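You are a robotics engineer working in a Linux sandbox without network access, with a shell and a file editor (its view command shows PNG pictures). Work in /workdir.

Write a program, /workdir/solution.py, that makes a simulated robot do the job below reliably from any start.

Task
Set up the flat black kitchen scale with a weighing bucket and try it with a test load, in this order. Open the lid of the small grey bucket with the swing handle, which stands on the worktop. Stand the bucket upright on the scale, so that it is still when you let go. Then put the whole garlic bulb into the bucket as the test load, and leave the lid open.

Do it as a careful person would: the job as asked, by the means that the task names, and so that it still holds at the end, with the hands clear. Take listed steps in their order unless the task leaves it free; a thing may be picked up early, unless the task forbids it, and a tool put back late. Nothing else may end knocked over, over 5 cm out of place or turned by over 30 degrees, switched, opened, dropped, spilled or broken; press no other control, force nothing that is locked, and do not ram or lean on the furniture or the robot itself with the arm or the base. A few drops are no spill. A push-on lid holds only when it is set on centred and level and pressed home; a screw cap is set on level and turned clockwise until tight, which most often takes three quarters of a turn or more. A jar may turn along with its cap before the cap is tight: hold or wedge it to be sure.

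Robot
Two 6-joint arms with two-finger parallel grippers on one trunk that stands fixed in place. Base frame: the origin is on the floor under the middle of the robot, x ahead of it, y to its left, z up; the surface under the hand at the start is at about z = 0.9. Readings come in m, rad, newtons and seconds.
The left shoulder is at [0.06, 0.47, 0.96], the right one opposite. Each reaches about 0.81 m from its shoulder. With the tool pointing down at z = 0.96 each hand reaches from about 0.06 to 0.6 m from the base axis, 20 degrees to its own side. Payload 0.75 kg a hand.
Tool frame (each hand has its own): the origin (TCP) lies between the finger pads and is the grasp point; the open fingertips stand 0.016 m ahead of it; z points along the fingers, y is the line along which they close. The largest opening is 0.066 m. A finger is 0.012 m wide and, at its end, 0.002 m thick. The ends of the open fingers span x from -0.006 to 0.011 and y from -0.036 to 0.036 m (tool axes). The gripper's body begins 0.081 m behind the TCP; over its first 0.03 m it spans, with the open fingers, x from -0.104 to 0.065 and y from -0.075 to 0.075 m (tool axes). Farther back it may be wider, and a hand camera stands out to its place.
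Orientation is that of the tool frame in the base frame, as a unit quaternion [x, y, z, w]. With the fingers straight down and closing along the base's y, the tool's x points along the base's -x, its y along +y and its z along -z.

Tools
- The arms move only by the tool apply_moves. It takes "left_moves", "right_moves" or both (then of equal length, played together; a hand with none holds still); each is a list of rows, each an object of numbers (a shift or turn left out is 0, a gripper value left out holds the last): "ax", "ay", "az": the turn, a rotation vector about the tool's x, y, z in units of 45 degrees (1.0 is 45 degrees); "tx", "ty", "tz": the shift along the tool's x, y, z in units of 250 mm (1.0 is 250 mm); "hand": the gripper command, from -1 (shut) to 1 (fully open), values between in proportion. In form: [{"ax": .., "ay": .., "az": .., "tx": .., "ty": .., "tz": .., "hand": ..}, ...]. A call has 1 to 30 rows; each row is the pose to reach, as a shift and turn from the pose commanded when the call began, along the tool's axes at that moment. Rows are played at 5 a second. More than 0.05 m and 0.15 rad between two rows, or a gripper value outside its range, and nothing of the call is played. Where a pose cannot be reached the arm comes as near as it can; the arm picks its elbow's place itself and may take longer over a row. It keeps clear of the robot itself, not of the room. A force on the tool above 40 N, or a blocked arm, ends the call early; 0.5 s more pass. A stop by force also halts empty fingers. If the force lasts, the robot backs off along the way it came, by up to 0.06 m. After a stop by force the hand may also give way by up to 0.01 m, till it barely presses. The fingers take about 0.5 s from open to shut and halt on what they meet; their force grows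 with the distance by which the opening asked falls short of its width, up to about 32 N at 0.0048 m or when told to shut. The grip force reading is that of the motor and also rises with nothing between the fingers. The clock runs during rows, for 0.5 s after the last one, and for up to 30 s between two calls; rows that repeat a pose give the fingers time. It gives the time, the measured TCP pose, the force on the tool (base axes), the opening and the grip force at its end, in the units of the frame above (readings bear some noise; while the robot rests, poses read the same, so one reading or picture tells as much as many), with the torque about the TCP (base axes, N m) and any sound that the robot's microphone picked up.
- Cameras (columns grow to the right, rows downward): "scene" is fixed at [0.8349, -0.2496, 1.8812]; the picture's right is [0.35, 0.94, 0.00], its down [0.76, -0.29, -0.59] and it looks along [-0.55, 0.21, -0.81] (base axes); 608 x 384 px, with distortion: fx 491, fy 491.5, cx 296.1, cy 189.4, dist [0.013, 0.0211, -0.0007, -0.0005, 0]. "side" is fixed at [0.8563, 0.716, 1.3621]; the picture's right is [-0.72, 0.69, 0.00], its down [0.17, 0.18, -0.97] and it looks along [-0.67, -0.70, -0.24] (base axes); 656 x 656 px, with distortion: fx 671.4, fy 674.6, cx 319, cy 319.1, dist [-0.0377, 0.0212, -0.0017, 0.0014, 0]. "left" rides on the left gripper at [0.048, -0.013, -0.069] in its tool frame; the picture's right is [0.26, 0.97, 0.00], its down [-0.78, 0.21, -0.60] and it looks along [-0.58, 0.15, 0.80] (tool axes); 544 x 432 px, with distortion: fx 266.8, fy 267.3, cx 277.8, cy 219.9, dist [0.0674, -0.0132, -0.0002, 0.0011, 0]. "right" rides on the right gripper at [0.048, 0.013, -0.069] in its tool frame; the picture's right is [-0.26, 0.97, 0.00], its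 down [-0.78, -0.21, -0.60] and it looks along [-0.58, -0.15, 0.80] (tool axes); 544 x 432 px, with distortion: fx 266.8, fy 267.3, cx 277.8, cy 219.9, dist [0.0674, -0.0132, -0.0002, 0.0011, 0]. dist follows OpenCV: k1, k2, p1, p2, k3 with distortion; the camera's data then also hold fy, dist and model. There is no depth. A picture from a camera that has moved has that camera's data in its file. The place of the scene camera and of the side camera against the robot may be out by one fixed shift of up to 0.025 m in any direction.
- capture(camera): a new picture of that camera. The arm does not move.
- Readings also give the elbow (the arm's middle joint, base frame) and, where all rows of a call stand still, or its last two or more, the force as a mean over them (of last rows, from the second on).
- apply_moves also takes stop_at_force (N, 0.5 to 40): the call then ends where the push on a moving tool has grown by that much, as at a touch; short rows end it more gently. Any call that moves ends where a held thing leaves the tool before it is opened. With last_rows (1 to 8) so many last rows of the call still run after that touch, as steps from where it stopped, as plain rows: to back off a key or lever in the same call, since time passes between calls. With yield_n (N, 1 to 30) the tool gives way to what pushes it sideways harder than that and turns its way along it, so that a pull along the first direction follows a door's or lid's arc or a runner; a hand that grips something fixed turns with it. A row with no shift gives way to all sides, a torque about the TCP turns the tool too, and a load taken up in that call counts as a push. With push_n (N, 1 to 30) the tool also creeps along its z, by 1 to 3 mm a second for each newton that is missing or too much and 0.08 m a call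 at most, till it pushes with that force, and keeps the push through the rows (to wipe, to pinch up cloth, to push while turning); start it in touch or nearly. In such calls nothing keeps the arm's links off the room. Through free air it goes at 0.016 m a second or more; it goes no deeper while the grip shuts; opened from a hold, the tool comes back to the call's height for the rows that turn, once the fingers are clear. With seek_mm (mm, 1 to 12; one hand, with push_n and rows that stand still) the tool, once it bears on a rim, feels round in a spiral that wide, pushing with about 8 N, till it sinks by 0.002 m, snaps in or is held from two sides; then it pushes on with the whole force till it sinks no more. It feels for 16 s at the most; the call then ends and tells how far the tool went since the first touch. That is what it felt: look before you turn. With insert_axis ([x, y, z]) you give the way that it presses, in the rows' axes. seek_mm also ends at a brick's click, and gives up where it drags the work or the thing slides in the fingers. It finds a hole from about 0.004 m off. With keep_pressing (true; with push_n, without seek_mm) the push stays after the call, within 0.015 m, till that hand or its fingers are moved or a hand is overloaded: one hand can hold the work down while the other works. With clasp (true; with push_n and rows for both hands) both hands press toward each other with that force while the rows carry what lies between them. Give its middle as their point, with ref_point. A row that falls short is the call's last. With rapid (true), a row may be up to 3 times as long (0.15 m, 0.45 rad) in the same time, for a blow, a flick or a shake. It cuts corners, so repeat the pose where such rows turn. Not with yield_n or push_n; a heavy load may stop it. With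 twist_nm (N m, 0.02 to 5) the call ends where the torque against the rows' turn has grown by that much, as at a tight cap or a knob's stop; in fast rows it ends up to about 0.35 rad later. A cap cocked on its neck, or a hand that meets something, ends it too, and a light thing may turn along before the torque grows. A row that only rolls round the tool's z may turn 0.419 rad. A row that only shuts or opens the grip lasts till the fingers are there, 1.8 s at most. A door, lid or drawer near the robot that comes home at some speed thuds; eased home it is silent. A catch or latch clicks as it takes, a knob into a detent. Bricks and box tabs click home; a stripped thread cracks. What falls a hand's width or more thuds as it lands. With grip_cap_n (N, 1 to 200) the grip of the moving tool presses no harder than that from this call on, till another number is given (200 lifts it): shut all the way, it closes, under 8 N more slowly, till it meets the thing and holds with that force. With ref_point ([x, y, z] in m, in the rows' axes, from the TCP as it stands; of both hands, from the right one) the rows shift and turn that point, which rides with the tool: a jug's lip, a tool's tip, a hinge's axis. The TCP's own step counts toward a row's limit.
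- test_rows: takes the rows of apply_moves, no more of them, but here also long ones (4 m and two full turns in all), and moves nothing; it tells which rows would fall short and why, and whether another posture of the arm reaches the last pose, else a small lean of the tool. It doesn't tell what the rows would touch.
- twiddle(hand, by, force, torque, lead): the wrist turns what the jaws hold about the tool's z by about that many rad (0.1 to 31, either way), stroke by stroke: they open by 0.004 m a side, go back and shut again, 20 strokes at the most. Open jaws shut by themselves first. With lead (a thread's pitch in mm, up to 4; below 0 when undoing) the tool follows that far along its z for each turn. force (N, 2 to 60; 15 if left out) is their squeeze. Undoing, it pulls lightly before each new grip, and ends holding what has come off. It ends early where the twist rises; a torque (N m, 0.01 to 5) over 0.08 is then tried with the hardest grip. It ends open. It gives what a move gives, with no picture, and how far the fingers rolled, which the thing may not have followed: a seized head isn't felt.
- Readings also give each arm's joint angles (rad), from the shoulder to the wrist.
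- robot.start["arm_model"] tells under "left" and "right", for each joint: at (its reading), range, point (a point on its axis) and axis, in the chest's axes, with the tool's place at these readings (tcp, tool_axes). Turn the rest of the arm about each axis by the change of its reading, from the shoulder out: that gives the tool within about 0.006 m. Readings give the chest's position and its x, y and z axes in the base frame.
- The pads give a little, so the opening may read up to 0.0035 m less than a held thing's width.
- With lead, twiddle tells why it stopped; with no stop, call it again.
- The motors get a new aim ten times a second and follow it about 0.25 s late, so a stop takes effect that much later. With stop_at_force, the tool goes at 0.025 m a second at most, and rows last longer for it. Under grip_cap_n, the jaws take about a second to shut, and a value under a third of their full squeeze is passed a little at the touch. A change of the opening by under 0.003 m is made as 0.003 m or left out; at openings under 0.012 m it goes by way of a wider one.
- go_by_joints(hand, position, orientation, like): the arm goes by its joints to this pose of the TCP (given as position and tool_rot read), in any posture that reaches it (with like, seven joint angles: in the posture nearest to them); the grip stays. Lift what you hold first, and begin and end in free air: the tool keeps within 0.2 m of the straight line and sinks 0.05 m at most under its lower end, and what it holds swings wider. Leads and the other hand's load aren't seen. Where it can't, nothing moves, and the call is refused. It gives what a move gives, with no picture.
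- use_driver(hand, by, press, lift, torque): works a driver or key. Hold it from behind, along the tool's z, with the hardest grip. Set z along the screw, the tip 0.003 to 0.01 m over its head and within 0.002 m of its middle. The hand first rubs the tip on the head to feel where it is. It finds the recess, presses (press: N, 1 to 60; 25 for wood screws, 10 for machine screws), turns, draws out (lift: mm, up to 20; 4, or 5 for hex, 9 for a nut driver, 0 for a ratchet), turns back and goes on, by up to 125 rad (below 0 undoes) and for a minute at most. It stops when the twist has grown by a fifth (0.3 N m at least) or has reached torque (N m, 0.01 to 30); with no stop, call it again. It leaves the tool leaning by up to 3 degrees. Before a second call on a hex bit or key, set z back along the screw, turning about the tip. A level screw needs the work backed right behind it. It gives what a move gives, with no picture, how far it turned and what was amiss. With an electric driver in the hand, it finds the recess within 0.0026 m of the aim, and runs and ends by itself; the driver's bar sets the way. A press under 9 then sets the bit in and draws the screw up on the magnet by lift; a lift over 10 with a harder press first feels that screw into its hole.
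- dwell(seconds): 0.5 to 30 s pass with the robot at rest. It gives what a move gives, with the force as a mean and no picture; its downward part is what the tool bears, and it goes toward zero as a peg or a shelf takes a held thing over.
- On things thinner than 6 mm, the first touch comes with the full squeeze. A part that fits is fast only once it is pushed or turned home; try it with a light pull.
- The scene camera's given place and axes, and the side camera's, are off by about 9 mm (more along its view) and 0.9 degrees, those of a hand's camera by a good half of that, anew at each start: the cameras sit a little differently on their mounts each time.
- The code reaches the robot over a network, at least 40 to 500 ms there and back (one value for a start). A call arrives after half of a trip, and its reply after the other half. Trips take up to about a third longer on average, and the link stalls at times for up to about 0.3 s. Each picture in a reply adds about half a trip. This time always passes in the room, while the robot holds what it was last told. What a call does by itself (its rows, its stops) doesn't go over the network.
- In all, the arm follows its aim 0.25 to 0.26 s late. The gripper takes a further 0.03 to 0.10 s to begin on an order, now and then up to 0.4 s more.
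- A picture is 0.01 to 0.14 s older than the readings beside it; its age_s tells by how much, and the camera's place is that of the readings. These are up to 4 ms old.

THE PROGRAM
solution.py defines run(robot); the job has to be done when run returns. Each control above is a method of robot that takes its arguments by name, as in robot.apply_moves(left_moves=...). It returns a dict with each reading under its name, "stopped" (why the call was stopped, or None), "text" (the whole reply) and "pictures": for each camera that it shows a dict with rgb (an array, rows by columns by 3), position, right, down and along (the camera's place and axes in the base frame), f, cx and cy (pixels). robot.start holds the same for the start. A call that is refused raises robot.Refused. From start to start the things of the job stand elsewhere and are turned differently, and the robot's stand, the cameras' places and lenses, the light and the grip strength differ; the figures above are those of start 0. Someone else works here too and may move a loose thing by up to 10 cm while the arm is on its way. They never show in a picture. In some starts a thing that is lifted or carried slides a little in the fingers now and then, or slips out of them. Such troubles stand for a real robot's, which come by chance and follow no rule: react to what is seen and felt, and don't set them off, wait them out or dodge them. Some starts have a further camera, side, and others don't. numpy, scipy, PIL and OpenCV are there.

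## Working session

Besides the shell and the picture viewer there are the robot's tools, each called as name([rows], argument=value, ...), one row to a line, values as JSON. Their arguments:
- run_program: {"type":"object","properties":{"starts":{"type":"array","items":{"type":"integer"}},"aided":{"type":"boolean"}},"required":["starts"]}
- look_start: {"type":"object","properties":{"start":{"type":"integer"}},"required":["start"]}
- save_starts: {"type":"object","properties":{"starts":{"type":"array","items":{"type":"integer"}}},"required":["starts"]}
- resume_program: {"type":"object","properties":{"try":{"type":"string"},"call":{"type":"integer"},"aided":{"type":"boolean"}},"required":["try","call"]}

Start 0 reads:
clock: 0.0
left_position: [0.3003, 0.4697, 1.1576]
left_tool_rot: [-0.001, 1.0, 0.001, -0.005]
left_wrist_force: [0.6, -0.3, -0.2]
left_ft_torque: [0.03, 0.02, 0.02]
left_width: 0.0659
left_grasp_force: 0.1
left_joint angles: [0.002, -0.335, 0.0, 1.587, -0.002, 1.901, 0.002]
left_elbow: [0.017, 0.4701, 1.2628]
right_position: [0.3008, -0.47, 1.1584]
right_tool_rot: [0.002, 1.0, 0.001, -0.002]
right_wrist_force: [-0.7, -0.5, 0.0]
right_ft_torque: [0.02, 0.05, 0.01]
right_width: 0.0659
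right_grasp_force: 0.0
right_joint angles: [-0.002, -0.335, 0.0, 1.583, 0.002, 1.899, 0.003]
right_elbow: [0.017, -0.4698, 1.2629]
chest position: [0.0001, 0.0, 0.9599]
chest axes: [[1.0, 0.0, 0.0], [0.0, 1.0, 0.0], [0.0, 0.0, 1.0]]
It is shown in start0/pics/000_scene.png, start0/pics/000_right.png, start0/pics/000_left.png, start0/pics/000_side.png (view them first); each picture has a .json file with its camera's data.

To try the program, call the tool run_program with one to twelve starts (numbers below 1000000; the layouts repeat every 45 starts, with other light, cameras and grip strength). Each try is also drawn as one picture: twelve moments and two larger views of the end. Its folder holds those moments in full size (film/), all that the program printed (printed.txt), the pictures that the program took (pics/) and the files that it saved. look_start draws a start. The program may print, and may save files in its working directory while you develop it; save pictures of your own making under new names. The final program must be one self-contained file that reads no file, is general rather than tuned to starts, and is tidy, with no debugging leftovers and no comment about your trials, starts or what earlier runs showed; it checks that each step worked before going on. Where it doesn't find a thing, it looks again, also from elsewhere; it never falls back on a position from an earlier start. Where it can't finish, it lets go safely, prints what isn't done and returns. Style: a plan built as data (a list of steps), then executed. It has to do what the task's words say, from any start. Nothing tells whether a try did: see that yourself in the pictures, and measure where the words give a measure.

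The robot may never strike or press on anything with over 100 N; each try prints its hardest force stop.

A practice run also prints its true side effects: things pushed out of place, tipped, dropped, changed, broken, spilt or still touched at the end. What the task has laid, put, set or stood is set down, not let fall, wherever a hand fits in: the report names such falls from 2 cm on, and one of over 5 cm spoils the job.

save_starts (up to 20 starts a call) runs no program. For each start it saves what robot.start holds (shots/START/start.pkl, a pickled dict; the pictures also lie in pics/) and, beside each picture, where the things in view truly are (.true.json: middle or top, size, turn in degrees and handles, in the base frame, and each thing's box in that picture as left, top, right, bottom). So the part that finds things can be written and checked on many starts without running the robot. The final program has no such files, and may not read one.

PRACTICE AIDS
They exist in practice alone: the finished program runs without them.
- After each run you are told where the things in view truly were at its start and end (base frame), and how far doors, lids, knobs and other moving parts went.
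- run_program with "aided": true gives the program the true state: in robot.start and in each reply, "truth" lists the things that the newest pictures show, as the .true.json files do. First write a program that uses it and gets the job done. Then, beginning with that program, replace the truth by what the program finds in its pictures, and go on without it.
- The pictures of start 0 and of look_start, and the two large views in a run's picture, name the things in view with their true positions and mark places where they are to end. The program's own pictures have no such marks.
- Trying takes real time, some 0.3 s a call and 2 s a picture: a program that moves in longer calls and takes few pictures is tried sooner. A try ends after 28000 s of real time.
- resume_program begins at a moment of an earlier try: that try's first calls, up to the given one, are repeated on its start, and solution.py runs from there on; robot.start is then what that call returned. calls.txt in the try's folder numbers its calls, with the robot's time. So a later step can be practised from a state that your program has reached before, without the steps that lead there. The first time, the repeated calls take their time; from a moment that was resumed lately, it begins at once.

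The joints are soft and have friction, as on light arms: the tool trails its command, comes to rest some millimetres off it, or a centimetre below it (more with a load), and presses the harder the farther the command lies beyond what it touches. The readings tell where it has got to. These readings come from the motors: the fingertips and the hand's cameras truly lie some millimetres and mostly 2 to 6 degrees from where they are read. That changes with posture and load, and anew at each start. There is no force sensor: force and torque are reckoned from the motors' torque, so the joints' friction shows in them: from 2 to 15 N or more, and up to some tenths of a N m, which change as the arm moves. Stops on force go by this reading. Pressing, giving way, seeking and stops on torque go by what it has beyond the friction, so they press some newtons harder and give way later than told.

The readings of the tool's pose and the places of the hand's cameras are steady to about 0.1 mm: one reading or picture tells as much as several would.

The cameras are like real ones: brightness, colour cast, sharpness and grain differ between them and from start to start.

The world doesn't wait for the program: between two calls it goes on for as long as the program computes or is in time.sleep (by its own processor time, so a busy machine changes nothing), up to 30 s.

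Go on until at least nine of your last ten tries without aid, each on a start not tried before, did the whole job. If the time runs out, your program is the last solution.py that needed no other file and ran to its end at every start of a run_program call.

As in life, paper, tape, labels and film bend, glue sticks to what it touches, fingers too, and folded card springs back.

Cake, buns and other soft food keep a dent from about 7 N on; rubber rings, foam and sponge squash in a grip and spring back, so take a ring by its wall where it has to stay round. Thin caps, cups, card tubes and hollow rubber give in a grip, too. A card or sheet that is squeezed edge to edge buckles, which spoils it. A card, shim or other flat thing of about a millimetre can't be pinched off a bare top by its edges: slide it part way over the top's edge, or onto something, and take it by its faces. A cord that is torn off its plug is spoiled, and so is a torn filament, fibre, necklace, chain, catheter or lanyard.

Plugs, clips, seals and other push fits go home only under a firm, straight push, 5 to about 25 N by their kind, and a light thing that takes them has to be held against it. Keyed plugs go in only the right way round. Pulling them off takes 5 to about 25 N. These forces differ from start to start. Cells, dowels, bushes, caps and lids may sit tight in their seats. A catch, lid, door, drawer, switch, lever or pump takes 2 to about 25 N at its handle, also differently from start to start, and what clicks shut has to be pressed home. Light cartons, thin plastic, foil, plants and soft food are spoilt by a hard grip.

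```bash
cd /workdir; ls -laR . | head -60; cat start0/pics/*.json; nproc; free -g; python -V; pip list 2>/dev/null
```

```text
.:
total 16
drwxr-xr-x  4 agent agent 4096 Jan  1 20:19 .
drwxr-xr-x 22 root  root  4096 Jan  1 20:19 ..
drwxr-xr-x  2 agent agent 4096 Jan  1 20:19 pics
drwxr-xr-x  3 agent agent 4096 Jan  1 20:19 start0

./pics:
total 8
drwxr-xr-x 2 agent agent 4096 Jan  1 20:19 .
drwxr-xr-x 4 agent agent 4096 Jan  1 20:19 ..

./start0:
total 12
drwxr-xr-x 3 agent agent 4096 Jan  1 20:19 .
drwxr-xr-x 4 agent agent 4096 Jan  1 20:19 ..
drwxr-xr-x 2 agent agent 4096 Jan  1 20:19 pics

./start0/pics:
total 1568
drwxr-xr-x 2 agent agent   4096 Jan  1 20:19 .
drwxr-xr-x 3 agent agent   4096 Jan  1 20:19 ..
-rw-r--r-- 1 agent agent    276 Jan  1  1970 000_left.json
-rw-r--r-- 1 agent agent 321494 Jan  1  1970 000_left.png
-rw-r--r-- 1 agent agent    279 Jan  1  1970 000_right.json
-rw-r--r-- 1 agent agent 342636 Jan  1  1970 000_right.png
-rw-r--r-- 1 agent agent    272 Jan  1  1970 000_scene.json
-rw-r--r-- 1 agent agent 349330 Jan  1  1970 000_scene.png
-rw-r--r-- 1 agent agent    276 Jan  1  1970 000_side.json
-rw-r--r-- 1 agent agent 558072 Jan  1  1970 000_side.png
{"position": [0.2539, 0.4576, 1.229], "right": [-0.2578, 0.9662, 0.0016], "down": [0.7808, 0.2074, 0.5893], "along": [0.5691, 0.1532, -0.8078], "f": 266.8, "cx": 277.8, "cy": 219.9, "fy": 267.3, "dist": [0.0674, -0.0132, -0.0002, 0.0011, 0], "model": "radial", "age_s": 0.107}{"position": [0.2527, -0.4557, 1.2286], "right": [0.2601, 0.9656, -0.0022], "down": [0.7785, -0.2084, 0.5921], "along": [0.5712, -0.1557, -0.806], "f": 266.8, "cx": 277.8, "cy": 219.9, "fy": 267.3, "dist": [0.0674, -0.0132, -0.0002, 0.0011, 0], "model": "radial", "age_s": 0.114}{"position": [0.8349, -0.2496, 1.8812], "right": [0.3528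, 0.9357, 0.0], "down": [0.757, -0.2854, -0.5878], "along": [-0.55, 0.2074, -0.809], "f": 491.0, "cx": 296.1, "cy": 189.4, "fy": 491.5, "dist": [0.013, 0.0211, -0.0007, -0.0005, 0], "model": "radial", "age_s": 0.126}{"position": [0.8563, 0.716, 1.3621], "right": [-0.7245, 0.6893, 0.0], "down": [0.1673, 0.1759, -0.9701], "along": [-0.6687, -0.7028, -0.2428], "f": 671.4, "cx": 319.0, "cy": 319.1, "fy": 674.6, "dist": [-0.0377, 0.0212, -0.0017, 0.0014, 0], "model": "radial", "age_s": 0.103}2
               total        used        free      shared  buff/cache   available
Mem:               3           0           3           0           0           3
Swap:              0           0           0
Python 3.13.15
```

View /workdir/start0/pics/000_scene.png

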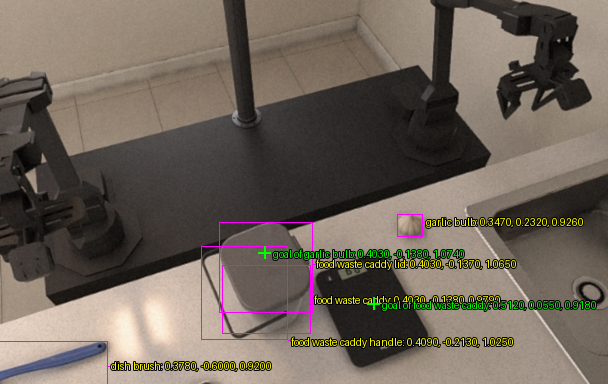

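View /workdir/start0/pics/000_right.png

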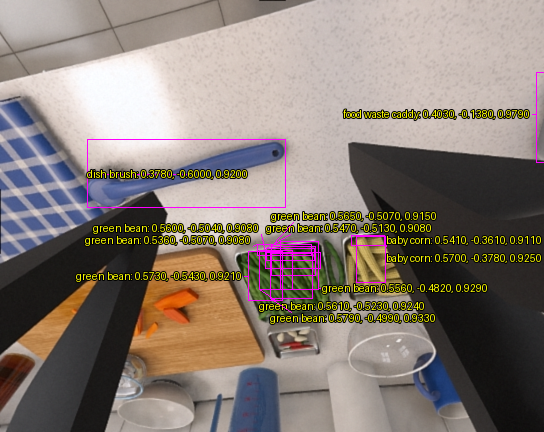

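View /workdir/start0/pics/000_left.png

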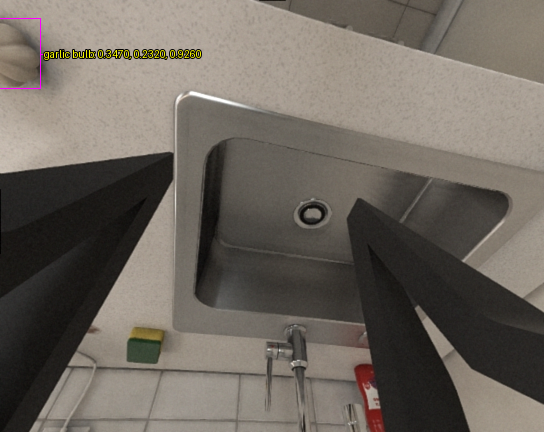

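View /workdir/start0/pics/000_side.png

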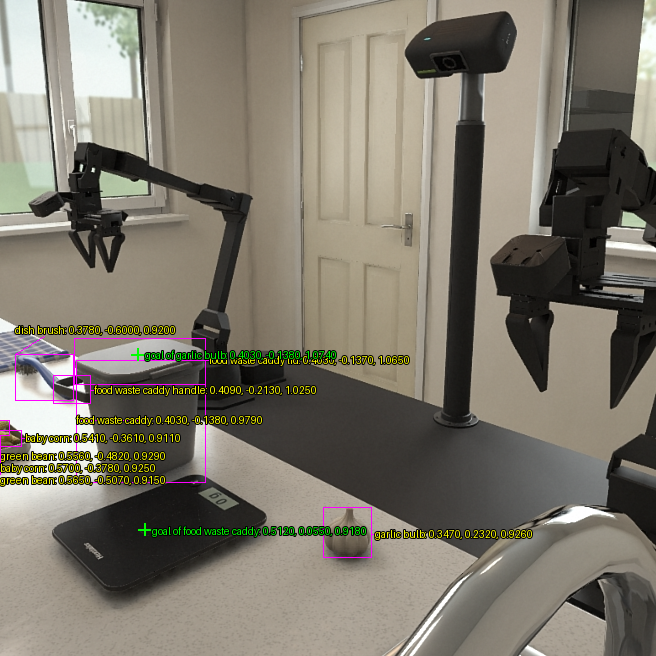

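save_starts(starts=[0,1,2,3,4,5,6,7,8,9,10,11,12,13,14,15,16,17,18,19])

```text
shots/0: start.pkl, pics/000_scene.true.json, pics/000_right.true.json, pics/000_left.true.json, pics/000_side.true.json
shots/1: start.pkl, pics/000_scene.true.json, pics/000_right.true.json, pics/000_left.true.json, pics/000_side.true.json
shots/2: start.pkl, pics/000_scene.true.json, pics/000_right.true.json, pics/000_left.true.json, pics/000_side.true.json
shots/3: start.pkl, pics/000_scene.true.json, pics/000_right.true.json, pics/000_left.true.json, pics/000_side.true.json
shots/4: start.pkl, pics/000_scene.true.json, pics/000_right.true.json, pics/000_left.true.json, pics/000_side.true.json
shots/5: start.pkl, pics/000_scene.true.json, pics/000_right.true.json, pics/000_left.true.json, pics/000_side.true.json
shots/6: start.pkl, pics/000_scene.true.json, pics/000_right.true.json, pics/000_left.true.json, pics/000_side.true.json
shots/7: start.pkl, pics/000_scene.true.json, pics/000_right.true.json, pics/000_left.true.json, pics/000_side.true.json
shots/8: start.pkl, pics/000_scene.true.json, pics/000_right.true.json, pics/000_left.true.json, pics/000_side.true.json
shots/9: start.pkl, pics/000_scene.true.json, pics/000_right.true.json, pics/000_left.true.json, pics/000_side.true.json
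shots/10: start.pkl, pics/000_scene.true.json, pics/000_right.true.json, pics/000_left.true.json, pics/000_side.true.json
shots/11: start.pkl, pics/000_scene.true.json, pics/000_right.true.json, pics/000_left.true.json, pics/000_side.true.json
shots/12: start.pkl, pics/000_scene.true.json, pics/000_right.true.json, pics/000_left.true.json, pics/000_side.true.json
shots/13: start.pkl, pics/000_scene.true.json, pics/000_right.true.json, pics/000_left.true.json, pics/000_side.true.json
shots/14: start.pkl, pics/000_scene.true.json, pics/000_right.true.json, pics/000_left.true.json, pics/000_side.true.json
shots/15: start.pkl, pics/000_scene.true.json, pics/000_right.true.json, pics/000_left.true.json, pics/000_side.true.json
shots/16: start.pkl, pics/000_scene.true.json, pics/000_right.true.json, pics/000_left.true.json, pics/000_side.true.json
shots/17: start.pkl, pics/000_scene.true.json, pics/000_right.true.json, pics/000_left.true.json, pics/000_side.true.json
shots/18: start.pkl, pics/000_scene.true.json, pics/000_right.true.json, pics/000_left.true.json, pics/000_side.true.json
shots/19: start.pkl, pics/000_scene.true.json, pics/000_right.true.json, pics/000_left.true.json, pics/000_side.true.json
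```

```bash
cd /workdir; ls -R shots | head -40; ls pics | head; python -c "
import numpy, scipy, cv2, PIL; print(numpy.__version__, scipy.__version__, cv2.__version__, PIL.__version__)"; python -c "import matplotlib" ; python -c "import sklearn"; python -c "import torch"; which gcc g++ cc
```

```text
shots:
0
1
10
11
12
13
14
15
16
17
18
19
2
3
4
5
6
7
8
9

shots/0:
pics
start.pkl

shots/0/pics:
000_left.json
000_left.png
000_left.true.json
000_right.json
000_right.png
000_right.true.json
000_scene.json
000_scene.png
000_scene.true.json
000_side.json
000_side.png
000_side.true.json

2.3.5 1.16.1 4.12.0 12.3.0Traceback (most recent call last):
  File "<string>", line 1, in <module>
    import matplotlib
ModuleNotFoundError: No module named 'matplotlib'
Traceback (most recent call last):
  File "<string>", line 1, in <module>
    import sklearn
ModuleNotFoundError: No module named 'sklearn'
Traceback (most recent call last):
  File "<string>", line 1, in <module>
    import torch
ModuleNotFoundError: No module named 'torch'
which: no gcc in (/usr/local/sbin:/usr/local/bin:/usr/sbin:/usr/bin:/sbin:/bin)
which: no g++ in (/usr/local/sbin:/usr/local/bin:/usr/sbin:/usr/bin:/sbin:/bin)
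which: no cc in (/usr/local/sbin:/usr/local/bin:/usr/sbin:/usr/bin:/sbin:/bin)
```

save_starts(starts=[20,21,22,23,24,25,26,27,28,29,30,31,32,33,34])

```text
shots/20: start.pkl, pics/000_scene.true.json, pics/000_right.true.json, pics/000_left.true.json, pics/000_side.true.json
shots/21: start.pkl, pics/000_scene.true.json, pics/000_right.true.json, pics/000_left.true.json, pics/000_side.true.json
shots/22: start.pkl, pics/000_scene.true.json, pics/000_right.true.json, pics/000_left.true.json, pics/000_side.true.json
shots/23: start.pkl, pics/000_scene.true.json, pics/000_right.true.json, pics/000_left.true.json, pics/000_side.true.json
shots/24: start.pkl, pics/000_scene.true.json, pics/000_right.true.json, pics/000_left.true.json, pics/000_side.true.json
shots/25: start.pkl, pics/000_scene.true.json, pics/000_right.true.json, pics/000_left.true.json, pics/000_side.true.json
shots/26: start.pkl, pics/000_scene.true.json, pics/000_right.true.json, pics/000_left.true.json, pics/000_side.true.json
shots/27: start.pkl, pics/000_scene.true.json, pics/000_right.true.json, pics/000_left.true.json, pics/000_side.true.json
shots/28: start.pkl, pics/000_scene.true.json, pics/000_right.true.json, pics/000_left.true.json, pics/000_side.true.json
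shots/29: start.pkl, pics/000_scene.true.json, pics/000_right.true.json, pics/000_left.true.json, pics/000_side.true.json
shots/30: start.pkl, pics/000_scene.true.json, pics/000_right.true.json, pics/000_left.true.json, pics/000_side.true.json
shots/31: start.pkl, pics/000_scene.true.json, pics/000_right.true.json, pics/000_left.true.json, pics/000_side.true.json
shots/32: start.pkl, pics/000_scene.true.json, pics/000_right.true.json, pics/000_left.true.json, pics/000_side.true.json
shots/33: start.pkl, pics/000_scene.true.json, pics/000_right.true.json, pics/000_left.true.json, pics/000_side.true.json
shots/34: start.pkl, pics/000_scene.true.json, pics/000_right.true.json, pics/000_left.true.json, pics/000_side.true.json
```

```bash
cd /workdir; cat shots/0/pics/000_scene.true.json; echo; cat shots/0/pics/000_side.true.json | head -c 1500; echo; python -c "
import pickle
d=pickle.load(open('shots/0/start.pkl','rb'))
for k,v in d.items():
    if k=='pictures':
        for c,p in v.items(): print(c,{a:(b.shape if hasattr(b,'shape') else b) for a,b in p.items()})
    else: print(k,repr(v))
"
```

```text
{"time_s": 0.0, "things": [{"name": "food waste caddy lid", "centre": [0.403, -0.137, 1.065], "handles": [[0.396, -0.062, 1.063]], "moves": "turns", "axis": [1.0, 0.09, 0.0], "pivot": [0.409, -0.208, 1.059], "now": -0.0, "shut_open": [0.0, 108.0], "box": [219, 222, 312, 312]}, {"name": "food waste caddy", "centre": [0.403, -0.138, 0.979], "size": [0.166, 0.14, 0.158], "yaw": -175.0, "tilt": 0, "foot_top_z": [0.9, 1.058], "box": [222, 265, 310, 333]}, {"name": "kitchen scale pan", "top": [0.512, 0.055, 0.918], "size": [0.146, 0.14], "yaw": -90.0}, {"name": "garlic bulb", "centre": [0.347, 0.232, 0.926], "size": [0.056, 0.056, 0.051], "yaw": -18.0, "tilt": 0, "foot_top_z":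 [0.9, 0.951], "box": [397, 214, 422, 236]}, {"name": "dish brush", "centre": [0.378, -0.6, 0.92], "size": [0.25, 0.05, 0.039], "yaw": -90.0, "tilt": 0, "foot_top_z": [0.9, 0.939], "handles": [[0.377, -0.535, 0.913]], "box": [-19, 341, 107, 388]}, {"name": "food waste caddy handle", "centre": [0.409, -0.213, 1.025], "handles": [[0.412, -0.239, 1.023]], "moves": "turns", "axis": [-1.0, -0.09, 0.0], "pivot": [0.403, -0.138, 1.03], "now": -94.0, "shut_open": [-94.0, 94.0], "box": [201, 246, 287, 339]}, {"name": "green bean", "centre": [0.556, -0.482, 0.929], "size": [0.104, 0.014, 0.008], "yaw": 22.0, "tilt": 8, "foot_top_z": [0.918, 0.939]}, {"name": "green bean", "centre": [0.536, -0.507, 0.908], "size": [0.093, 0.013, 0.008], "yaw": 88.0, "tilt": 1, "foot_top_z": [0.903, 0.913]}, {"name": "green bean", "centre": [0.547, -0.513, 0.908], "size": [0.11, 0.012, 0.007], "yaw": -92.0, "tilt": 8, "foot_top_z": [0.903, 0.913]}, {"name": "green bean", "centre": [0.561, -0.523, 0.924], "size": [0.097, 0.017, 0.007], "yaw": -152.0, "tilt": 93, "foot_top_z": [0.903, 0.944]}, {"name": "green bean", "centre": [0.579, -0.499, 0.933], "size": [0.113, 0.016, 0.008], "yaw": 24.0, "tilt": 70, "foot_top_z": [0.921, 0.945]}, {"name": "baby corn", "centre": [0.57, -0.378, 0.925], "size": [0.094, 0.015, 0.013], "yaw": 19.0, "tilt": 161, "foot_top_z": [0.911, 0.939]}, {"name": "green bean", "centre": [0.565, -0.507, 0.915], "size": [0.117, 0.012, 0.008], "yaw": 126.0, "tilt": 2, "foot_top_z": [0.909, 0.921]}, {"name": "green bean", "centre": [0.56, -0.504, 0.908], "size": [0.107, 0.013, 0.008], "yaw": 97.0, "tilt": 1, "foot_top_z": [0.903, 0.913]}, {"name": "baby corn", "centre": [0.541, -0.361, 0.911], "size": [0.082, 0.018, 0.015], "yaw": -85.0, "tilt": 44, "foot_top_z": [0.897, 0.924]}, {"name":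 "green bean", "centre": [0.573, -0.543, 0.921], "size": [0.107, 0.012, 0.008], "yaw": 16.0, "tilt": 81, "foot_top_z": [0.905, 0.936]}]}
{"time_s": 0.0, "things": [{"name": "food waste caddy lid", "centre": [0.403, -0.137, 1.065], "handles": [[0.396, -0.062, 1.063]], "moves": "turns", "axis": [1.0, 0.09, 0.0], "pivot": [0.409, -0.208, 1.059], "now": -0.0, "shut_open": [0.0, 108.0], "box": [74, 338, 205, 384]}, {"name": "food waste caddy", "centre": [0.403, -0.138, 0.979], "size": [0.166, 0.14, 0.158], "yaw": -175.0, "tilt": 0, "foot_top_z": [0.9, 1.058], "box": [76, 360, 205, 482]}, {"name": "kitchen scale pan", "top": [0.512, 0.055, 0.918], "size": [0.146, 0.14], "yaw": -90.0}, {"name": "garlic bulb", "centre": [0.347, 0.232, 0.926], "size": [0.056, 0.056, 0.051], "yaw": -18.0, "tilt": 0, "foot_top_z": [0.9, 0.951], "box": [323, 507, 371, 557]}, {"name": "dish brush", "centre": [0.378, -0.6, 0.92], "size": [0.25, 0.05, 0.039], "yaw": -90.0, "tilt": 0, "foot_top_z": [0.9, 0.939], "handles": [[0.377, -0.535, 0.913]], "box": [15, 354, 73, 400]}, {"name": "food waste caddy handle", "centre": [0.409, -0.213, 1.025], "handles": [[0.412, -0.239, 1.023]], "moves": "turns", "axis": [-1.0, -0.09, 0.0], "pivot": [0.403, -0.138, 1.03], "now": -94.0, "shut_open": [-94.0, 94.0], "box": [53, 375, 90, 403]}, {"name": "green bean", "centre": [0.556, -0.482, 0.929], "size": [0.104, 0.014, 0.008], "yaw": 22.0, "tilt": 8, "foot_top_z": [0.918, 0.939], "box": [-22, 400, -5, 408]}, {"name": "green bean", "centre": [0.536, -0.507, 0.908], "size": [0.093, 0.013, 0.008], "yaw": 88.0, "tilt": 1, "foot_top_z": [0.903, 0.913]}, {"name":
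stopped None
text 'clock: 0.0\nleft_position: [0.3003, 0.4697, 1.1576]\nleft_tool_rot: [-0.001, 1.0, 0.001, -0.005]\nleft_wrist_force: [0.6, -0.3, -0.2]\nleft_ft_torque: [0.03, 0.02, 0.02]\nleft_width: 0.0659\nleft_grasp_force: 0.1\nleft_joint angles: [0.002, -0.335, 0.0, 1.587, -0.002, 1.901, 0.002]\nleft_elbow: [0.017, 0.4701, 1.2628]\nright_position: [0.3008, -0.47, 1.1584]\nright_tool_rot: [0.002, 1.0, 0.001, -0.002]\nright_wrist_force: [-0.7, -0.5, 0.0]\nright_ft_torque: [0.02, 0.05, 0.01]\nright_width: 0.0659\nright_grasp_force: 0.0\nright_joint angles: [-0.002, -0.335, 0.0, 1.583, 0.002, 1.899, 0.003]\nright_elbow: [0.017, -0.4698, 1.2629]\nchest position: [0.0001, 0.0, 0.9599]\nchest axes: [[1.0, 0.0, 0.0], [0.0, 1.0, 0.0], [0.0, 0.0, 1.0]]'
clock 0.0
left_position [0.3003, 0.4697, 1.1576]
left_tool_rot [-0.001, 1.0, 0.001, -0.005]
left_wrist_force [0.6, -0.3, -0.2]
left_ft_torque [0.03, 0.02, 0.02]
left_width 0.0659
left_grasp_force 0.1
left_joint angles [0.002, -0.335, 0.0, 1.587, -0.002, 1.901, 0.002]
left_elbow [0.017, 0.4701, 1.2628]
right_position [0.3008, -0.47, 1.1584]
right_tool_rot [0.002, 1.0, 0.001, -0.002]
right_wrist_force [-0.7, -0.5, 0.0]
right_ft_torque [0.02, 0.05, 0.01]
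right_width 0.0659
right_grasp_force 0.0
right_joint angles [-0.002, -0.335, 0.0, 1.583, 0.002, 1.899, 0.003]
right_elbow [0.017, -0.4698, 1.2629]
chest position [0.0001, 0.0, 0.9599]
chest axes [[1.0, 0.0, 0.0], [0.0, 1.0, 0.0], [0.0, 0.0, 1.0]]
scene {'position': (3,), 'right': (3,), 'down': (3,), 'along': (3,), 'f': 491.0, 'cx': 296.1, 'cy': 189.4, 'fy': 491.5, 'dist': (5,), 'model': 'radial', 'age_s': 0.126, 'rgb': (384, 608, 3)}
right {'position': (3,), 'right': (3,), 'down': (3,), 'along': (3,), 'f': 266.8, 'cx': 277.8, 'cy': 219.9, 'fy': 267.3, 'dist': (5,), 'model': 'radial', 'age_s': 0.114, 'rgb': (432, 544, 3)}
left {'position': (3,), 'right': (3,), 'down': (3,), 'along': (3,), 'f': 266.8, 'cx': 277.8, 'cy': 219.9, 'fy': 267.3, 'dist': (5,), 'model': 'radial', 'age_s': 0.107, 'rgb': (432, 544, 3)}
side {'position': (3,), 'right': (3,), 'down': (3,), 'along': (3,), 'f': 671.4, 'cx': 319.0, 'cy': 319.1, 'fy': 674.6, 'dist': (5,), 'model': 'radial', 'age_s': 0.103, 'rgb': (656, 656, 3)}
arm_model {'left': {'at': [0.00192, -0.3358, 0.0, 1.58633, -0.00105, 1.90031, 0.00262], 'range': [[-3.05433, 3.05433], [-1.81514, 1.22173], [0.0, 0.0], [0.03491, 3.10669], [-3.05433, 3.05433], [-1.8326, 2.19911], [-3.05433, 3.05433]], 'point': [[0.06, 0.47, -0.0481], [0.06, 0.47, 0.0], [0.06, 0.47, 0.0], [0.0174, 0.4701, 0.3029], [0.2072, 0.4697, 0.3658], [0.3021, 0.4695, 0.3973], [0.3011, 0.4696, 0.2926]], 'axis': [[0.0, 0.0, -1.0], [0.0019, 1.0, 0.0], [0.0, 0.0, 0.0], [0.0019, 1.0, 0.0], [-0.9491, 0.0018, -0.3149], [0.0016, 1.0, 0.0011], [0.0093, -0.0011, 1.0]], 'slides': [False, False, False, False, False, False, False], 'tcp': [0.3003, 0.4697, 0.1976], 'tool_axes': [[-1.0, -0.0018, 0.0085], [-0.0018, 1.0, 0.0011], [-0.0085, 0.0011, -1.0]]}, 'right': {'at': [-0.00122, -0.33545,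 0.0, 1.58336, 0.00157, 1.89962, 0.00279], 'range': [[-3.05433, 3.05433], [-1.81514, 1.22173], [0.0, 0.0], [0.03491, 3.10669], [-3.05433, 3.05433], [-1.8326, 2.19911], [-3.05433, 3.05433]], 'point': [[0.06, -0.47, -0.0481], [0.06, -0.47, 0.0], [0.06, -0.47, 0.0], [0.0175, -0.4699, 0.3029], [0.2071, -0.4702, 0.3663], [0.302, -0.4703, 0.3981], [0.3014, -0.4701, 0.2933]], 'axis': [[0.0, 0.0, 1.0], [0.0012, 1.0, 0.0], [0.0, 0.0, 0.0], [0.0012, 1.0, 0.0], [0.9483, -0.0011, 0.3173], [0.0007, 1.0, 0.0016], [-0.0059, 0.0016, -1.0]], 'slides': [False, False, False, False, False, False, False], 'tcp': [0.3009, -0.47, 0.1983], 'tool_axes': [[-1.0, 0.0042, 0.0052], [0.0042, 1.0, 0.0015], [-0.0051, 0.0016, -1.0]]}}
```

```bash
cd /workdir; mkdir -p tools view; cat > tools/summ.py <<'E'
import json,glob,pickle,numpy as np
for s in range(35):
    T={}
    for f in glob.glob(f'shots/{s}/pics/*.true.json'):
        for t in json.load(open(f))['things']:
            T.setdefault(t['name'],t)
    d=pickle.load(open(f'shots/{s}/start.pkl','rb'))
    c=T.get('food waste caddy');l=T.get('food waste caddy lid');h=T.get('food waste caddy handle');g=T.get('garlic bulb');p=T.get('kitchen scale pan')
    print(s,'cad',c['centre'],c['size'],c['yaw'],'lidH',l['handles'][0],l['shut_open'][1],'H',h['now'],h['shut_open'],'| sc',p and p['top'],p and p['size'],p and p['yaw'],'| g',g and g['centre'],g and g['size'], list(d['pictures']))
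    print('     ',sorted(set(T)-{'food waste caddy','food waste caddy lid','food waste caddy handle','garlic bulb','kitchen scale pan'}), d['pictures']['scene']['position'], d['left_position'],d['right_position'])
E
python tools/summ.py
python - <<'E'
import cv2,numpy as np,pickle
for k in range(3):
    ims=[]
    for s in range(k*12,min(35,k*12+12)):
        d=pickle.load(open(f'/workdir/shots/{s}/start.pkl','rb'))
        im=d['pictures']['scene']['rgb'][:,:,::-1].copy()
        im=cv2.resize(im,(608,384))
        cv2.putText(im,str(s),(5,25),0,0.9,(0,255,0),2)
        ims.append(im)
    while len(ims)<12: ims.append(np.zeros_like(ims[0]))
    cv2.imwrite(f'/workdir/view/scenes{k}.png',np.vstack([np.hstack(ims[i*3:i*3+3]) for i in range(4)]))
E
```

```text
0 cad [0.403, -0.138, 0.979] [0.166, 0.14, 0.158] -175.0 lidH [0.396, -0.062, 1.063] 108.0 H -94.0 [-94.0, 94.0] | sc [0.512, 0.055, 0.918] [0.146, 0.14] -90.0 | g [0.347, 0.232, 0.926] [0.056, 0.056, 0.051] ['scene', 'right', 'left', 'side']
      ['baby corn', 'dish brush', 'green bean'] [ 0.8349 -0.2496  1.8812] [0.3003, 0.4697, 1.1576] [0.3008, -0.47, 1.1584]
1 cad [0.509, -0.069, 0.979] [0.166, 0.14, 0.158] -180.0 lidH [0.509, 0.007, 1.063] 108.0 H -94.0 [-94.0, 94.0] | sc [0.662, 0.205, 0.918] [0.146, 0.14] -90.0 | g [0.695, 0.434, 0.926] [0.056, 0.056, 0.051] ['scene', 'right', 'left', 'side']
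      ['dish brush', 'tea towel'] [ 0.2636 -0.6456  1.829 ] [0.3001, 0.47, 1.1584] [0.3005, -0.4702, 1.1584]Traceback (most recent call last):
  File "/workdir/tools/summ.py", line 9, in <module>
    print(s,'cad',c['centre'],c['size'],c['yaw'],'lidH',l['handles'][0],l['shut_open'][1],'H',h['now'],h['shut_open'],'| sc',p and p['top'],p and p['size'],p and p['yaw'],'| g',g and g['centre'],g and g['size'], list(d['pictures']))
                                                                                              ~^^^^^^^
TypeError: 'NoneType' object is not subscriptable
```

View /workdir/view/scenes0.png

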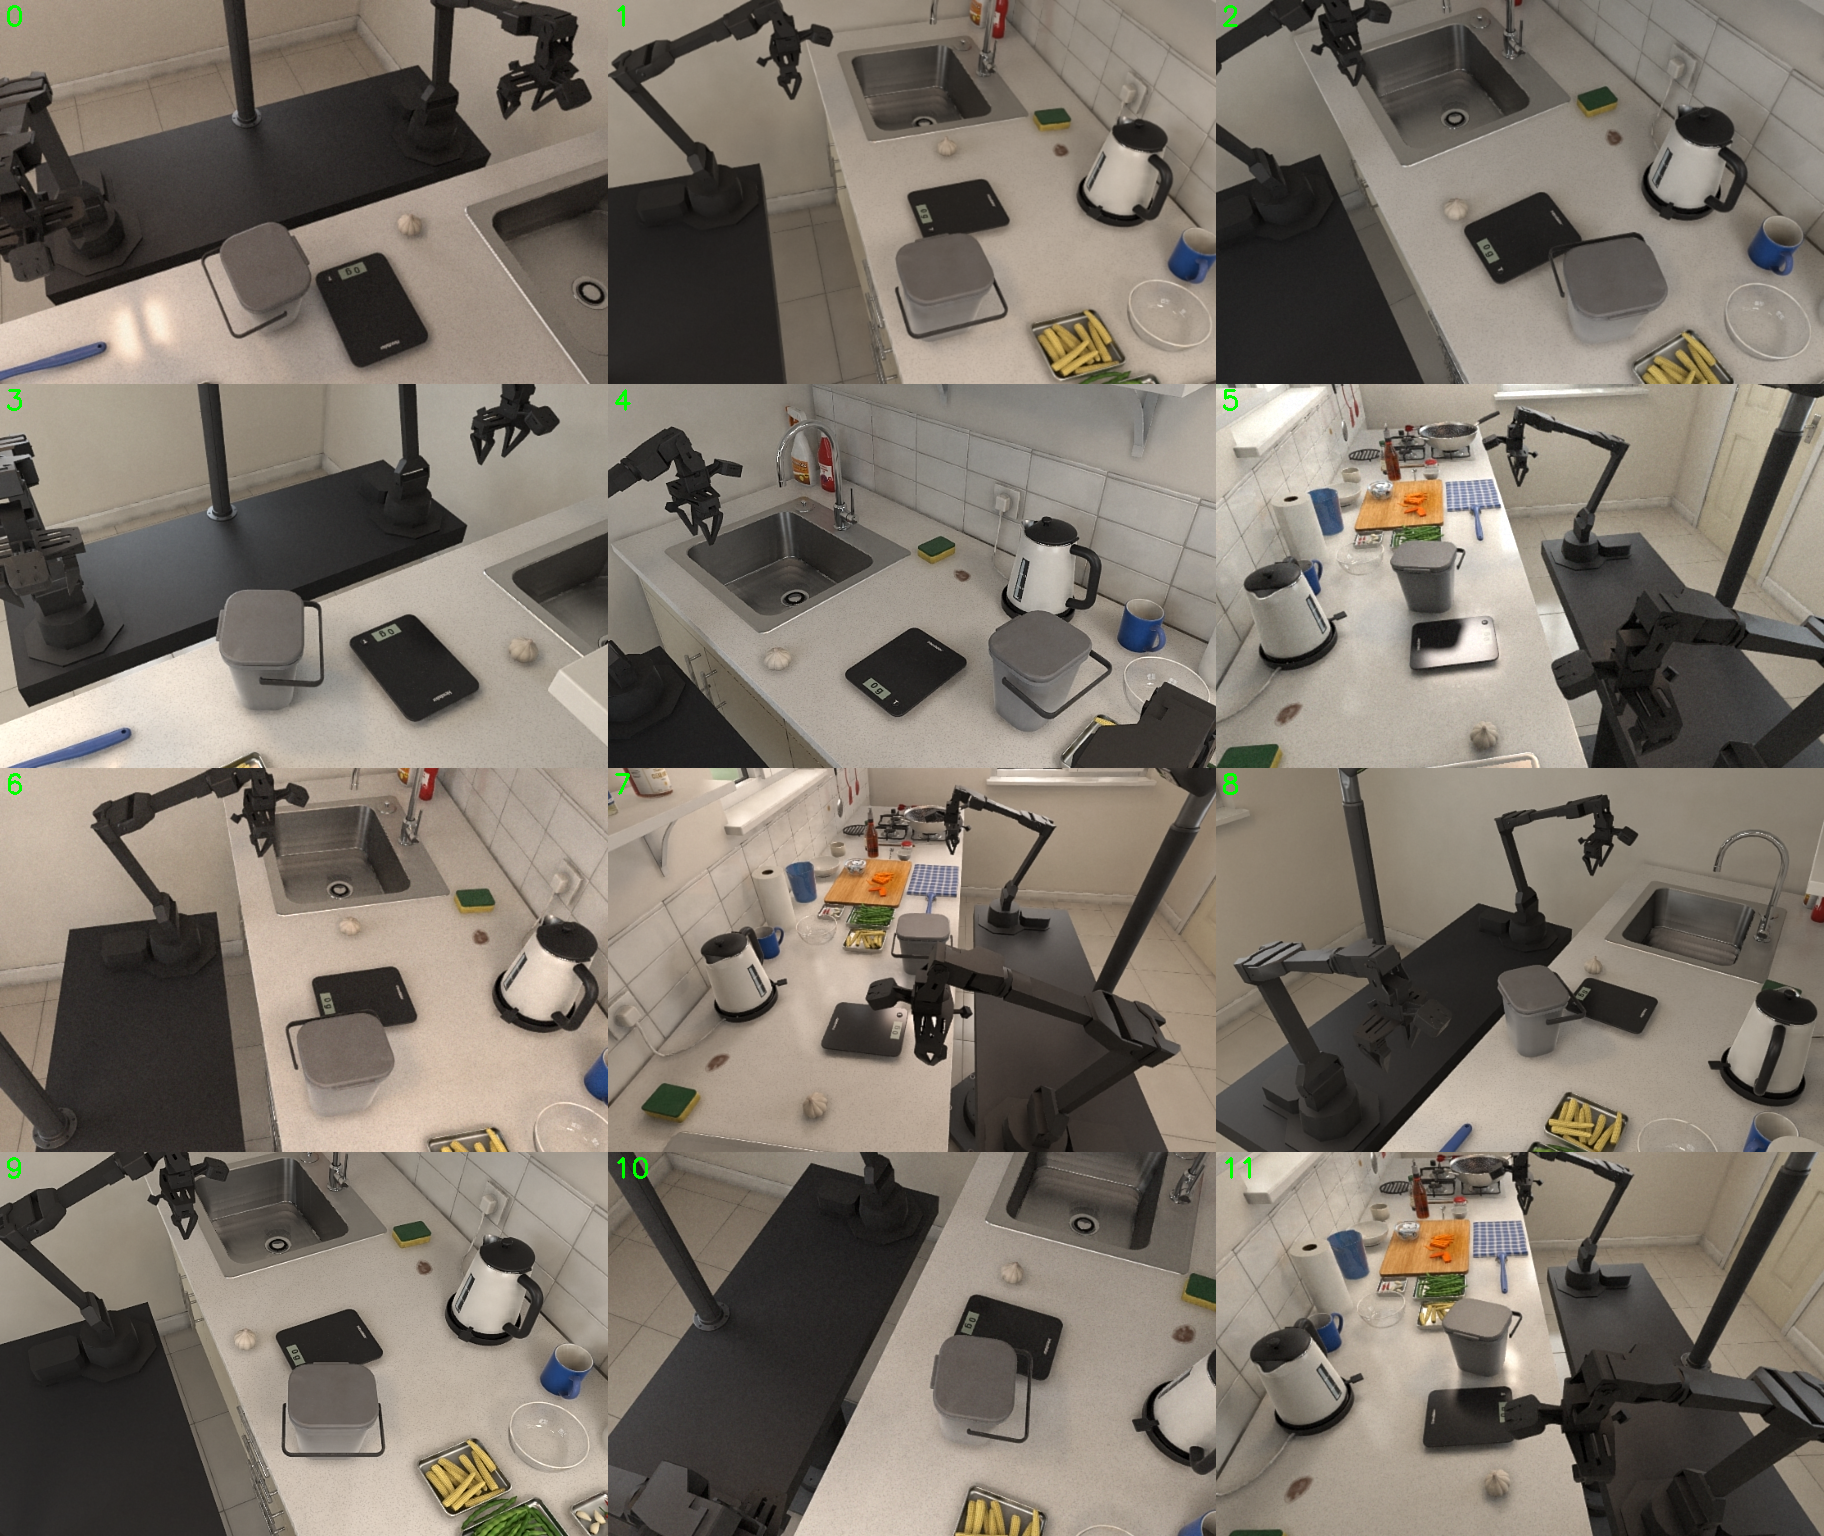

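```bash
cd /workdir; cat > tools/summ.py <<'E'
import json,glob,pickle,numpy as np
for s in range(35):
    T={}
    for f in glob.glob(f'shots/{s}/pics/*.true.json'):
        for t in json.load(open(f))['things']:
            T.setdefault(t['name'],t)
    d=pickle.load(open(f'shots/{s}/start.pkl','rb'))
    c=T.get('food waste caddy');l=T.get('food waste caddy lid');h=T.get('food waste caddy handle');g=T.get('garlic bulb');p=T.get('kitchen scale pan')
    a=None
    if l: 
        v=np.array(l['handles'][0])-l['centre']; a=round(np.degrees(np.arctan2(v[1],v[0])))
    print(s,'cad',c and c['centre'],c and c['yaw'],'front',a,'H',h and h['now'],'| sc',p and p['top'],p and p['yaw'],'| g',g and g['centre'], len(d['pictures']), d['pictures']['scene']['rgb'].shape[:2],np.round(d['pictures']['scene']['position'],2), d['left_position'],{(tuple(x['size'])) for x in (c,p,g) if x})
E
python tools/summ.py
```

```text
0 cad [0.403, -0.138, 0.979] -175.0 front 95 H -94.0 | sc [0.512, 0.055, 0.918] -90.0 | g [0.347, 0.232, 0.926] 4 (384, 608) [ 0.83 -0.25  1.88] [0.3003, 0.4697, 1.1576] {(0.056, 0.056, 0.051), (0.166, 0.14, 0.158), (0.146, 0.14)}
1 cad [0.509, -0.069, 0.979] -180.0 front 90 H -94.0 | sc [0.662, 0.205, 0.918] -90.0 | g [0.695, 0.434, 0.926] 4 (384, 608) [ 0.26 -0.65  1.83] [0.3001, 0.47, 1.1584] {(0.056, 0.056, 0.051), (0.166, 0.14, 0.158), (0.146, 0.14)}
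2 cad [0.539, -0.186, 0.979] -18.0 front -108 H None | sc [0.512, 0.055, 0.918] -90.0 | g [0.397, 0.193, 0.926] 4 (384, 608) [ 0.17 -0.5   1.87] [0.3001, 0.4697, 1.1581] {(0.056, 0.056, 0.051), (0.166, 0.14, 0.158), (0.146, 0.14)}
3 cad [0.441, -0.165, 0.979] -29.0 front -118 H None | sc [0.562, 0.105, 0.918] -90.0 | g [0.622, 0.325, 0.926] 4 (384, 608) [ 0.98 -0.4   1.73] [0.3003, 0.4696, 1.1581] {(0.056, 0.056, 0.051), (0.166, 0.14, 0.158), (0.146, 0.14)}
4 cad [0.602, -0.18, 0.979] 174.0 front 84 H None | sc [0.512, 0.055, 0.918] -90.0 | g [0.316, 0.274, 0.926] 4 (384, 608) [-0.07 -0.5   1.7 ] [0.3003, 0.4702, 1.1583] {(0.056, 0.056, 0.051), (0.166, 0.14, 0.158), (0.146, 0.14)}
5 cad [0.605, -0.187, 0.979] 166.0 front 76 H -94.0 | sc [0.562, 0.005, 0.918] -90.0 | g [0.492, 0.289, 0.926] 4 (384, 608) [0.52 0.79 1.66] [0.3, 0.4697, 1.1578] {(0.056, 0.056, 0.051), (0.166, 0.14, 0.158), (0.146, 0.14)}
6 cad [0.385, -0.058, 0.979] 1.0 front -89 H None | sc [0.512, 0.155, 0.918] -90.0 | g [0.525, 0.395, 0.926] 4 (384, 608) [ 0.2  -0.55  1.89] [0.3008, 0.47, 1.1583] {(0.056, 0.056, 0.051), (0.166, 0.14, 0.158), (0.146, 0.14)}
7 cad [0.368, -0.048, 0.979] 4.0 front -86 H None | sc [0.512, 0.255, 0.918] -90.0 | g [0.559, 0.493, 0.926] 4 (384, 608) [0.29 0.86 1.68] [0.3002, 0.47, 1.1586] {(0.056, 0.056, 0.051), (0.166, 0.14, 0.158), (0.146, 0.14)}
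8 cad [0.362, -0.067, 0.979] -39.0 front -129 H None | sc [0.512, 0.155, 0.918] -90.0 | g [0.38, 0.297, 0.926] 4 (384, 608) [ 0.82 -0.94  1.8 ] [0.3003, 0.4696, 1.1582] {(0.056, 0.056, 0.051), (0.166, 0.14, 0.158), (0.146, 0.14)}
9 cad [0.44, -0.017, 0.979] 157.0 front 67 H None | sc [0.562, 0.205, 0.918] -90.0 | g [0.364, 0.3, 0.926] 4 (384, 608) [ 0.17 -0.49  1.88] [0.3006, 0.4701, 1.1582] {(0.056, 0.056, 0.051), (0.166, 0.14, 0.158), (0.146, 0.14)}
10 cad [0.472, -0.053, 0.979] -78.0 front -168 H None | sc [0.512, 0.155, 0.918] -90.0 | g [0.456, 0.331, 0.926] 4 (384, 608) [ 0.53 -0.49  1.89] [0.3003, 0.47, 1.1583] {(0.056, 0.056, 0.051), (0.166, 0.14, 0.158), (0.146, 0.14)}
11 cad [0.465, 0.01, 0.979] 157.0 front 67 H None | sc [0.512, 0.205, 0.918] -90.0 | g [0.432, 0.386, 0.926] 4 (384, 608) [0.43 0.74 1.67] [0.3004, 0.4707, 1.1582] {(0.056, 0.056, 0.051), (0.166, 0.14, 0.158), (0.146, 0.14)}
12 cad [0.434, -0.116, 0.979] -102.0 front 168 H None | sc [0.562, 0.205, 0.918] -90.0 | g [0.375, 0.374, 0.926] 4 (384, 608) [0.55 0.59 1.81] [0.3002, 0.4703, 1.1582] {(0.056, 0.056, 0.051), (0.166, 0.14, 0.158), (0.146, 0.14)}
13 cad [0.393, -0.087, 0.979] -64.0 front -154 H None | sc [0.512, 0.155, 0.918] -90.0 | g [0.564, 0.336, 0.926] 4 (384, 608) [ 0.89 -0.92  1.78] [0.3002, 0.4697, 1.1583] {(0.056, 0.056, 0.051), (0.166, 0.14, 0.158), (0.146, 0.14)}
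14 cad [0.483, -0.037, 0.979] -162.0 front 108 H None | sc [0.562, 0.205, 0.918] -90.0 | g [0.542, 0.365, 0.926] 4 (384, 608) [0.7  0.61 1.77] [0.3005, 0.4698, 1.158] {(0.056, 0.056, 0.051), (0.166, 0.14, 0.158), (0.146, 0.14)}
15 cad [0.508, -0.11, 0.979] -166.0 front 104 H -94.0 | sc [0.612, 0.155, 0.918] -90.0 | g [0.428, 0.258, 0.926] 4 (384, 608) [ 0.01 -0.52  1.76] [0.3005, 0.4697, 1.1576] {(0.056, 0.056, 0.051), (0.166, 0.14, 0.158), (0.146, 0.14)}
16 cad [0.611, -0.102, 0.979] 51.0 front -39 H None | sc [0.562, 0.105, 0.918] -90.0 | g [0.433, 0.311, 0.926] 4 (384, 608) [0.74 0.54 1.89] [0.3003, 0.4707, 1.158] {(0.056, 0.056, 0.051), (0.166, 0.14, 0.158), (0.146, 0.14)}
17 cad [0.441, -0.066, 0.979] 16.0 front -74 H None | sc [0.562, 0.205, 0.918] -90.0 | g [0.541, 0.401, 0.926] 4 (384, 608) [ 0.5  -0.56  1.89] [0.3002, 0.4703, 1.1583] {(0.056, 0.056, 0.051), (0.166, 0.14, 0.158), (0.146, 0.14)}
18 cad [0.484, -0.144, 0.979] -163.0 front 108 H -94.0 | sc [0.612, 0.055, 0.918] -90.0 | g [0.596, 0.273, 0.926] 4 (384, 608) [0.56 0.53 1.89] [0.3004, 0.4702, 1.1581] {(0.056, 0.056, 0.051), (0.166, 0.14, 0.158), (0.146, 0.14)}
19 cad [0.53, -0.052, 0.979] 20.0 front -69 H None | sc [0.512, 0.155, 0.918] -90.0 | g [0.459, 0.418, 0.926] 4 (384, 608) [0.73 0.65 1.74] [0.3001, 0.4701, 1.1583] {(0.056, 0.056, 0.051), (0.166, 0.14, 0.158), (0.146, 0.14)}
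20 cad [0.418, -0.207, 0.979] -84.0 front -174 H -94.0 | sc [0.512, 0.105, 0.918] -90.0 | g [0.311, 0.217, 0.926] 4 (384, 608) [ 0.54 -0.73  1.63] [0.3004, 0.4702, 1.1576] {(0.056, 0.056, 0.051), (0.166, 0.14, 0.158), (0.146, 0.14)}
21 cad [0.513, -0.204, 0.979] 7.0 front -83 H None | sc [0.562, 0.005, 0.918] -90.0 | g [0.393, 0.249, 0.926] 4 (384, 608) [0.5  0.76 1.66] [0.3008, 0.4699, 1.1581] {(0.056, 0.056, 0.051), (0.166, 0.14, 0.158), (0.146, 0.14)}
22 cad [0.535, -0.169, 0.979] 97.0 front 7 H -94.0 | sc [0.512, 0.055, 0.918] -90.0 | g [0.417, 0.277, 0.926] 4 (384, 608) [-0.16 -0.5   1.62] [0.3007, 0.4705, 1.1579] {(0.056, 0.056, 0.051), (0.166, 0.14, 0.158), (0.146, 0.14)}
23 cad [0.463, -0.105, 0.979] 19.0 front -71 H None | sc [0.562, 0.105, 0.918] -90.0 | g [0.51, 0.273, 0.926] 4 (384, 608) [ 0.91 -0.26  1.88] [0.3004, 0.4701, 1.1581] {(0.056, 0.056, 0.051), (0.166, 0.14, 0.158), (0.146, 0.14)}
24 cad [0.418, -0.095, 0.979] -51.0 front -141 H None | sc [0.562, 0.205, 0.918] -90.0 | g [0.545, 0.34, 0.926] 4 (384, 608) [0.5  0.72 1.67] [0.3006, 0.4705, 1.1578] {(0.056, 0.056, 0.051), (0.166, 0.14, 0.158), (0.146, 0.14)}
25 cad [0.52, 0.014, 0.979] -15.0 front -106 H None | sc [0.512, 0.205, 0.918] -90.0 | g [0.376, 0.346, 0.926] 4 (384, 608) [0.57 1.04 1.86] [0.3005, 0.47, 1.1581] {(0.056, 0.056, 0.051), (0.166, 0.14, 0.158), (0.146, 0.14)}
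26 cad [0.508, -0.174, 0.979] -121.0 front 149 H -94.0 | sc [0.662, 0.105, 0.918] -90.0 | g [0.55, 0.283, 0.926] 4 (384, 608) [0.37 0.53 1.9 ] [0.3006, 0.4695, 1.158] {(0.056, 0.056, 0.051), (0.166, 0.14, 0.158), (0.146, 0.14)}
27 cad [0.442, -0.073, 0.979] -75.0 front -165 H None | sc [0.512, 0.155, 0.918] -90.0 | g [0.564, 0.354, 0.926] 4 (384, 608) [0.23 0.75 2.15] [0.3005, 0.4704, 1.158] {(0.056, 0.056, 0.051), (0.166, 0.14, 0.158), (0.146, 0.14)}
28 cad [0.446, -0.071, 0.979] -97.0 front 172 H None | sc [0.512, 0.155, 0.918] -90.0 | g [0.473, 0.346, 0.926] 4 (384, 608) [0.58 0.66 1.7 ] [0.3, 0.4703, 1.158] {(0.056, 0.056, 0.051), (0.166, 0.14, 0.158), (0.146, 0.14)}
29 cad [0.634, -0.26, 0.979] 5.0 front -85 H None | sc [0.512, -0.045, 0.918] -90.0 | g [0.484, 0.186, 0.926] 4 (384, 608) [ 0.2  -0.45  1.92] [0.3006, 0.4708, 1.1583] {(0.056, 0.056, 0.051), (0.166, 0.14, 0.158), (0.146, 0.14)}
30 cad [0.572, -0.263, 0.979] -122.0 front 148 H None | sc [0.512, -0.045, 0.918] -90.0 | g [0.421, 0.155, 0.926] 4 (384, 608) [0.82 0.64 1.72] [0.3003, 0.4706, 1.158] {(0.056, 0.056, 0.051), (0.166, 0.14, 0.158), (0.146, 0.14)}
31 cad [0.55, -0.167, 0.979] -7.0 front -98 H None | sc [0.662, 0.105, 0.918] -90.0 | g [0.452, 0.264, 0.926] 4 (384, 608) [0.09 0.55 1.79] [0.3005, 0.4705, 1.1582] {(0.056, 0.056, 0.051), (0.166, 0.14, 0.158), (0.146, 0.14)}
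32 cad [0.377, -0.116, 0.979] -143.0 front 127 H -94.0 | sc [0.512, 0.155, 0.918] -90.0 | g [0.33, 0.284, 0.926] 4 (384, 608) [-0.17  0.49  1.71] [0.3006, 0.4704, 1.1583] {(0.056, 0.056, 0.051), (0.166, 0.14, 0.158), (0.146, 0.14)}
33 cad [0.484, -0.009, 0.979] -110.0 front 160 H None | sc [0.562, 0.205, 0.918] -90.0 | g [0.405, 0.349, 0.926] 4 (384, 608) [ 0.91 -0.25  1.86] [0.3002, 0.4701, 1.1581] {(0.056, 0.056, 0.051), (0.166, 0.14, 0.158), (0.146, 0.14)}
34 cad [0.615, -0.224, 0.979] -5.0 front -95 H None | sc [0.512, -0.045, 0.918] -90.0 | g [0.418, 0.118, 0.926] 4 (384, 608) [0.79 0.61 1.79] [0.3003, 0.4698, 1.1575] {(0.056, 0.056, 0.051), (0.166, 0.14, 0.158), (0.146, 0.14)}
```

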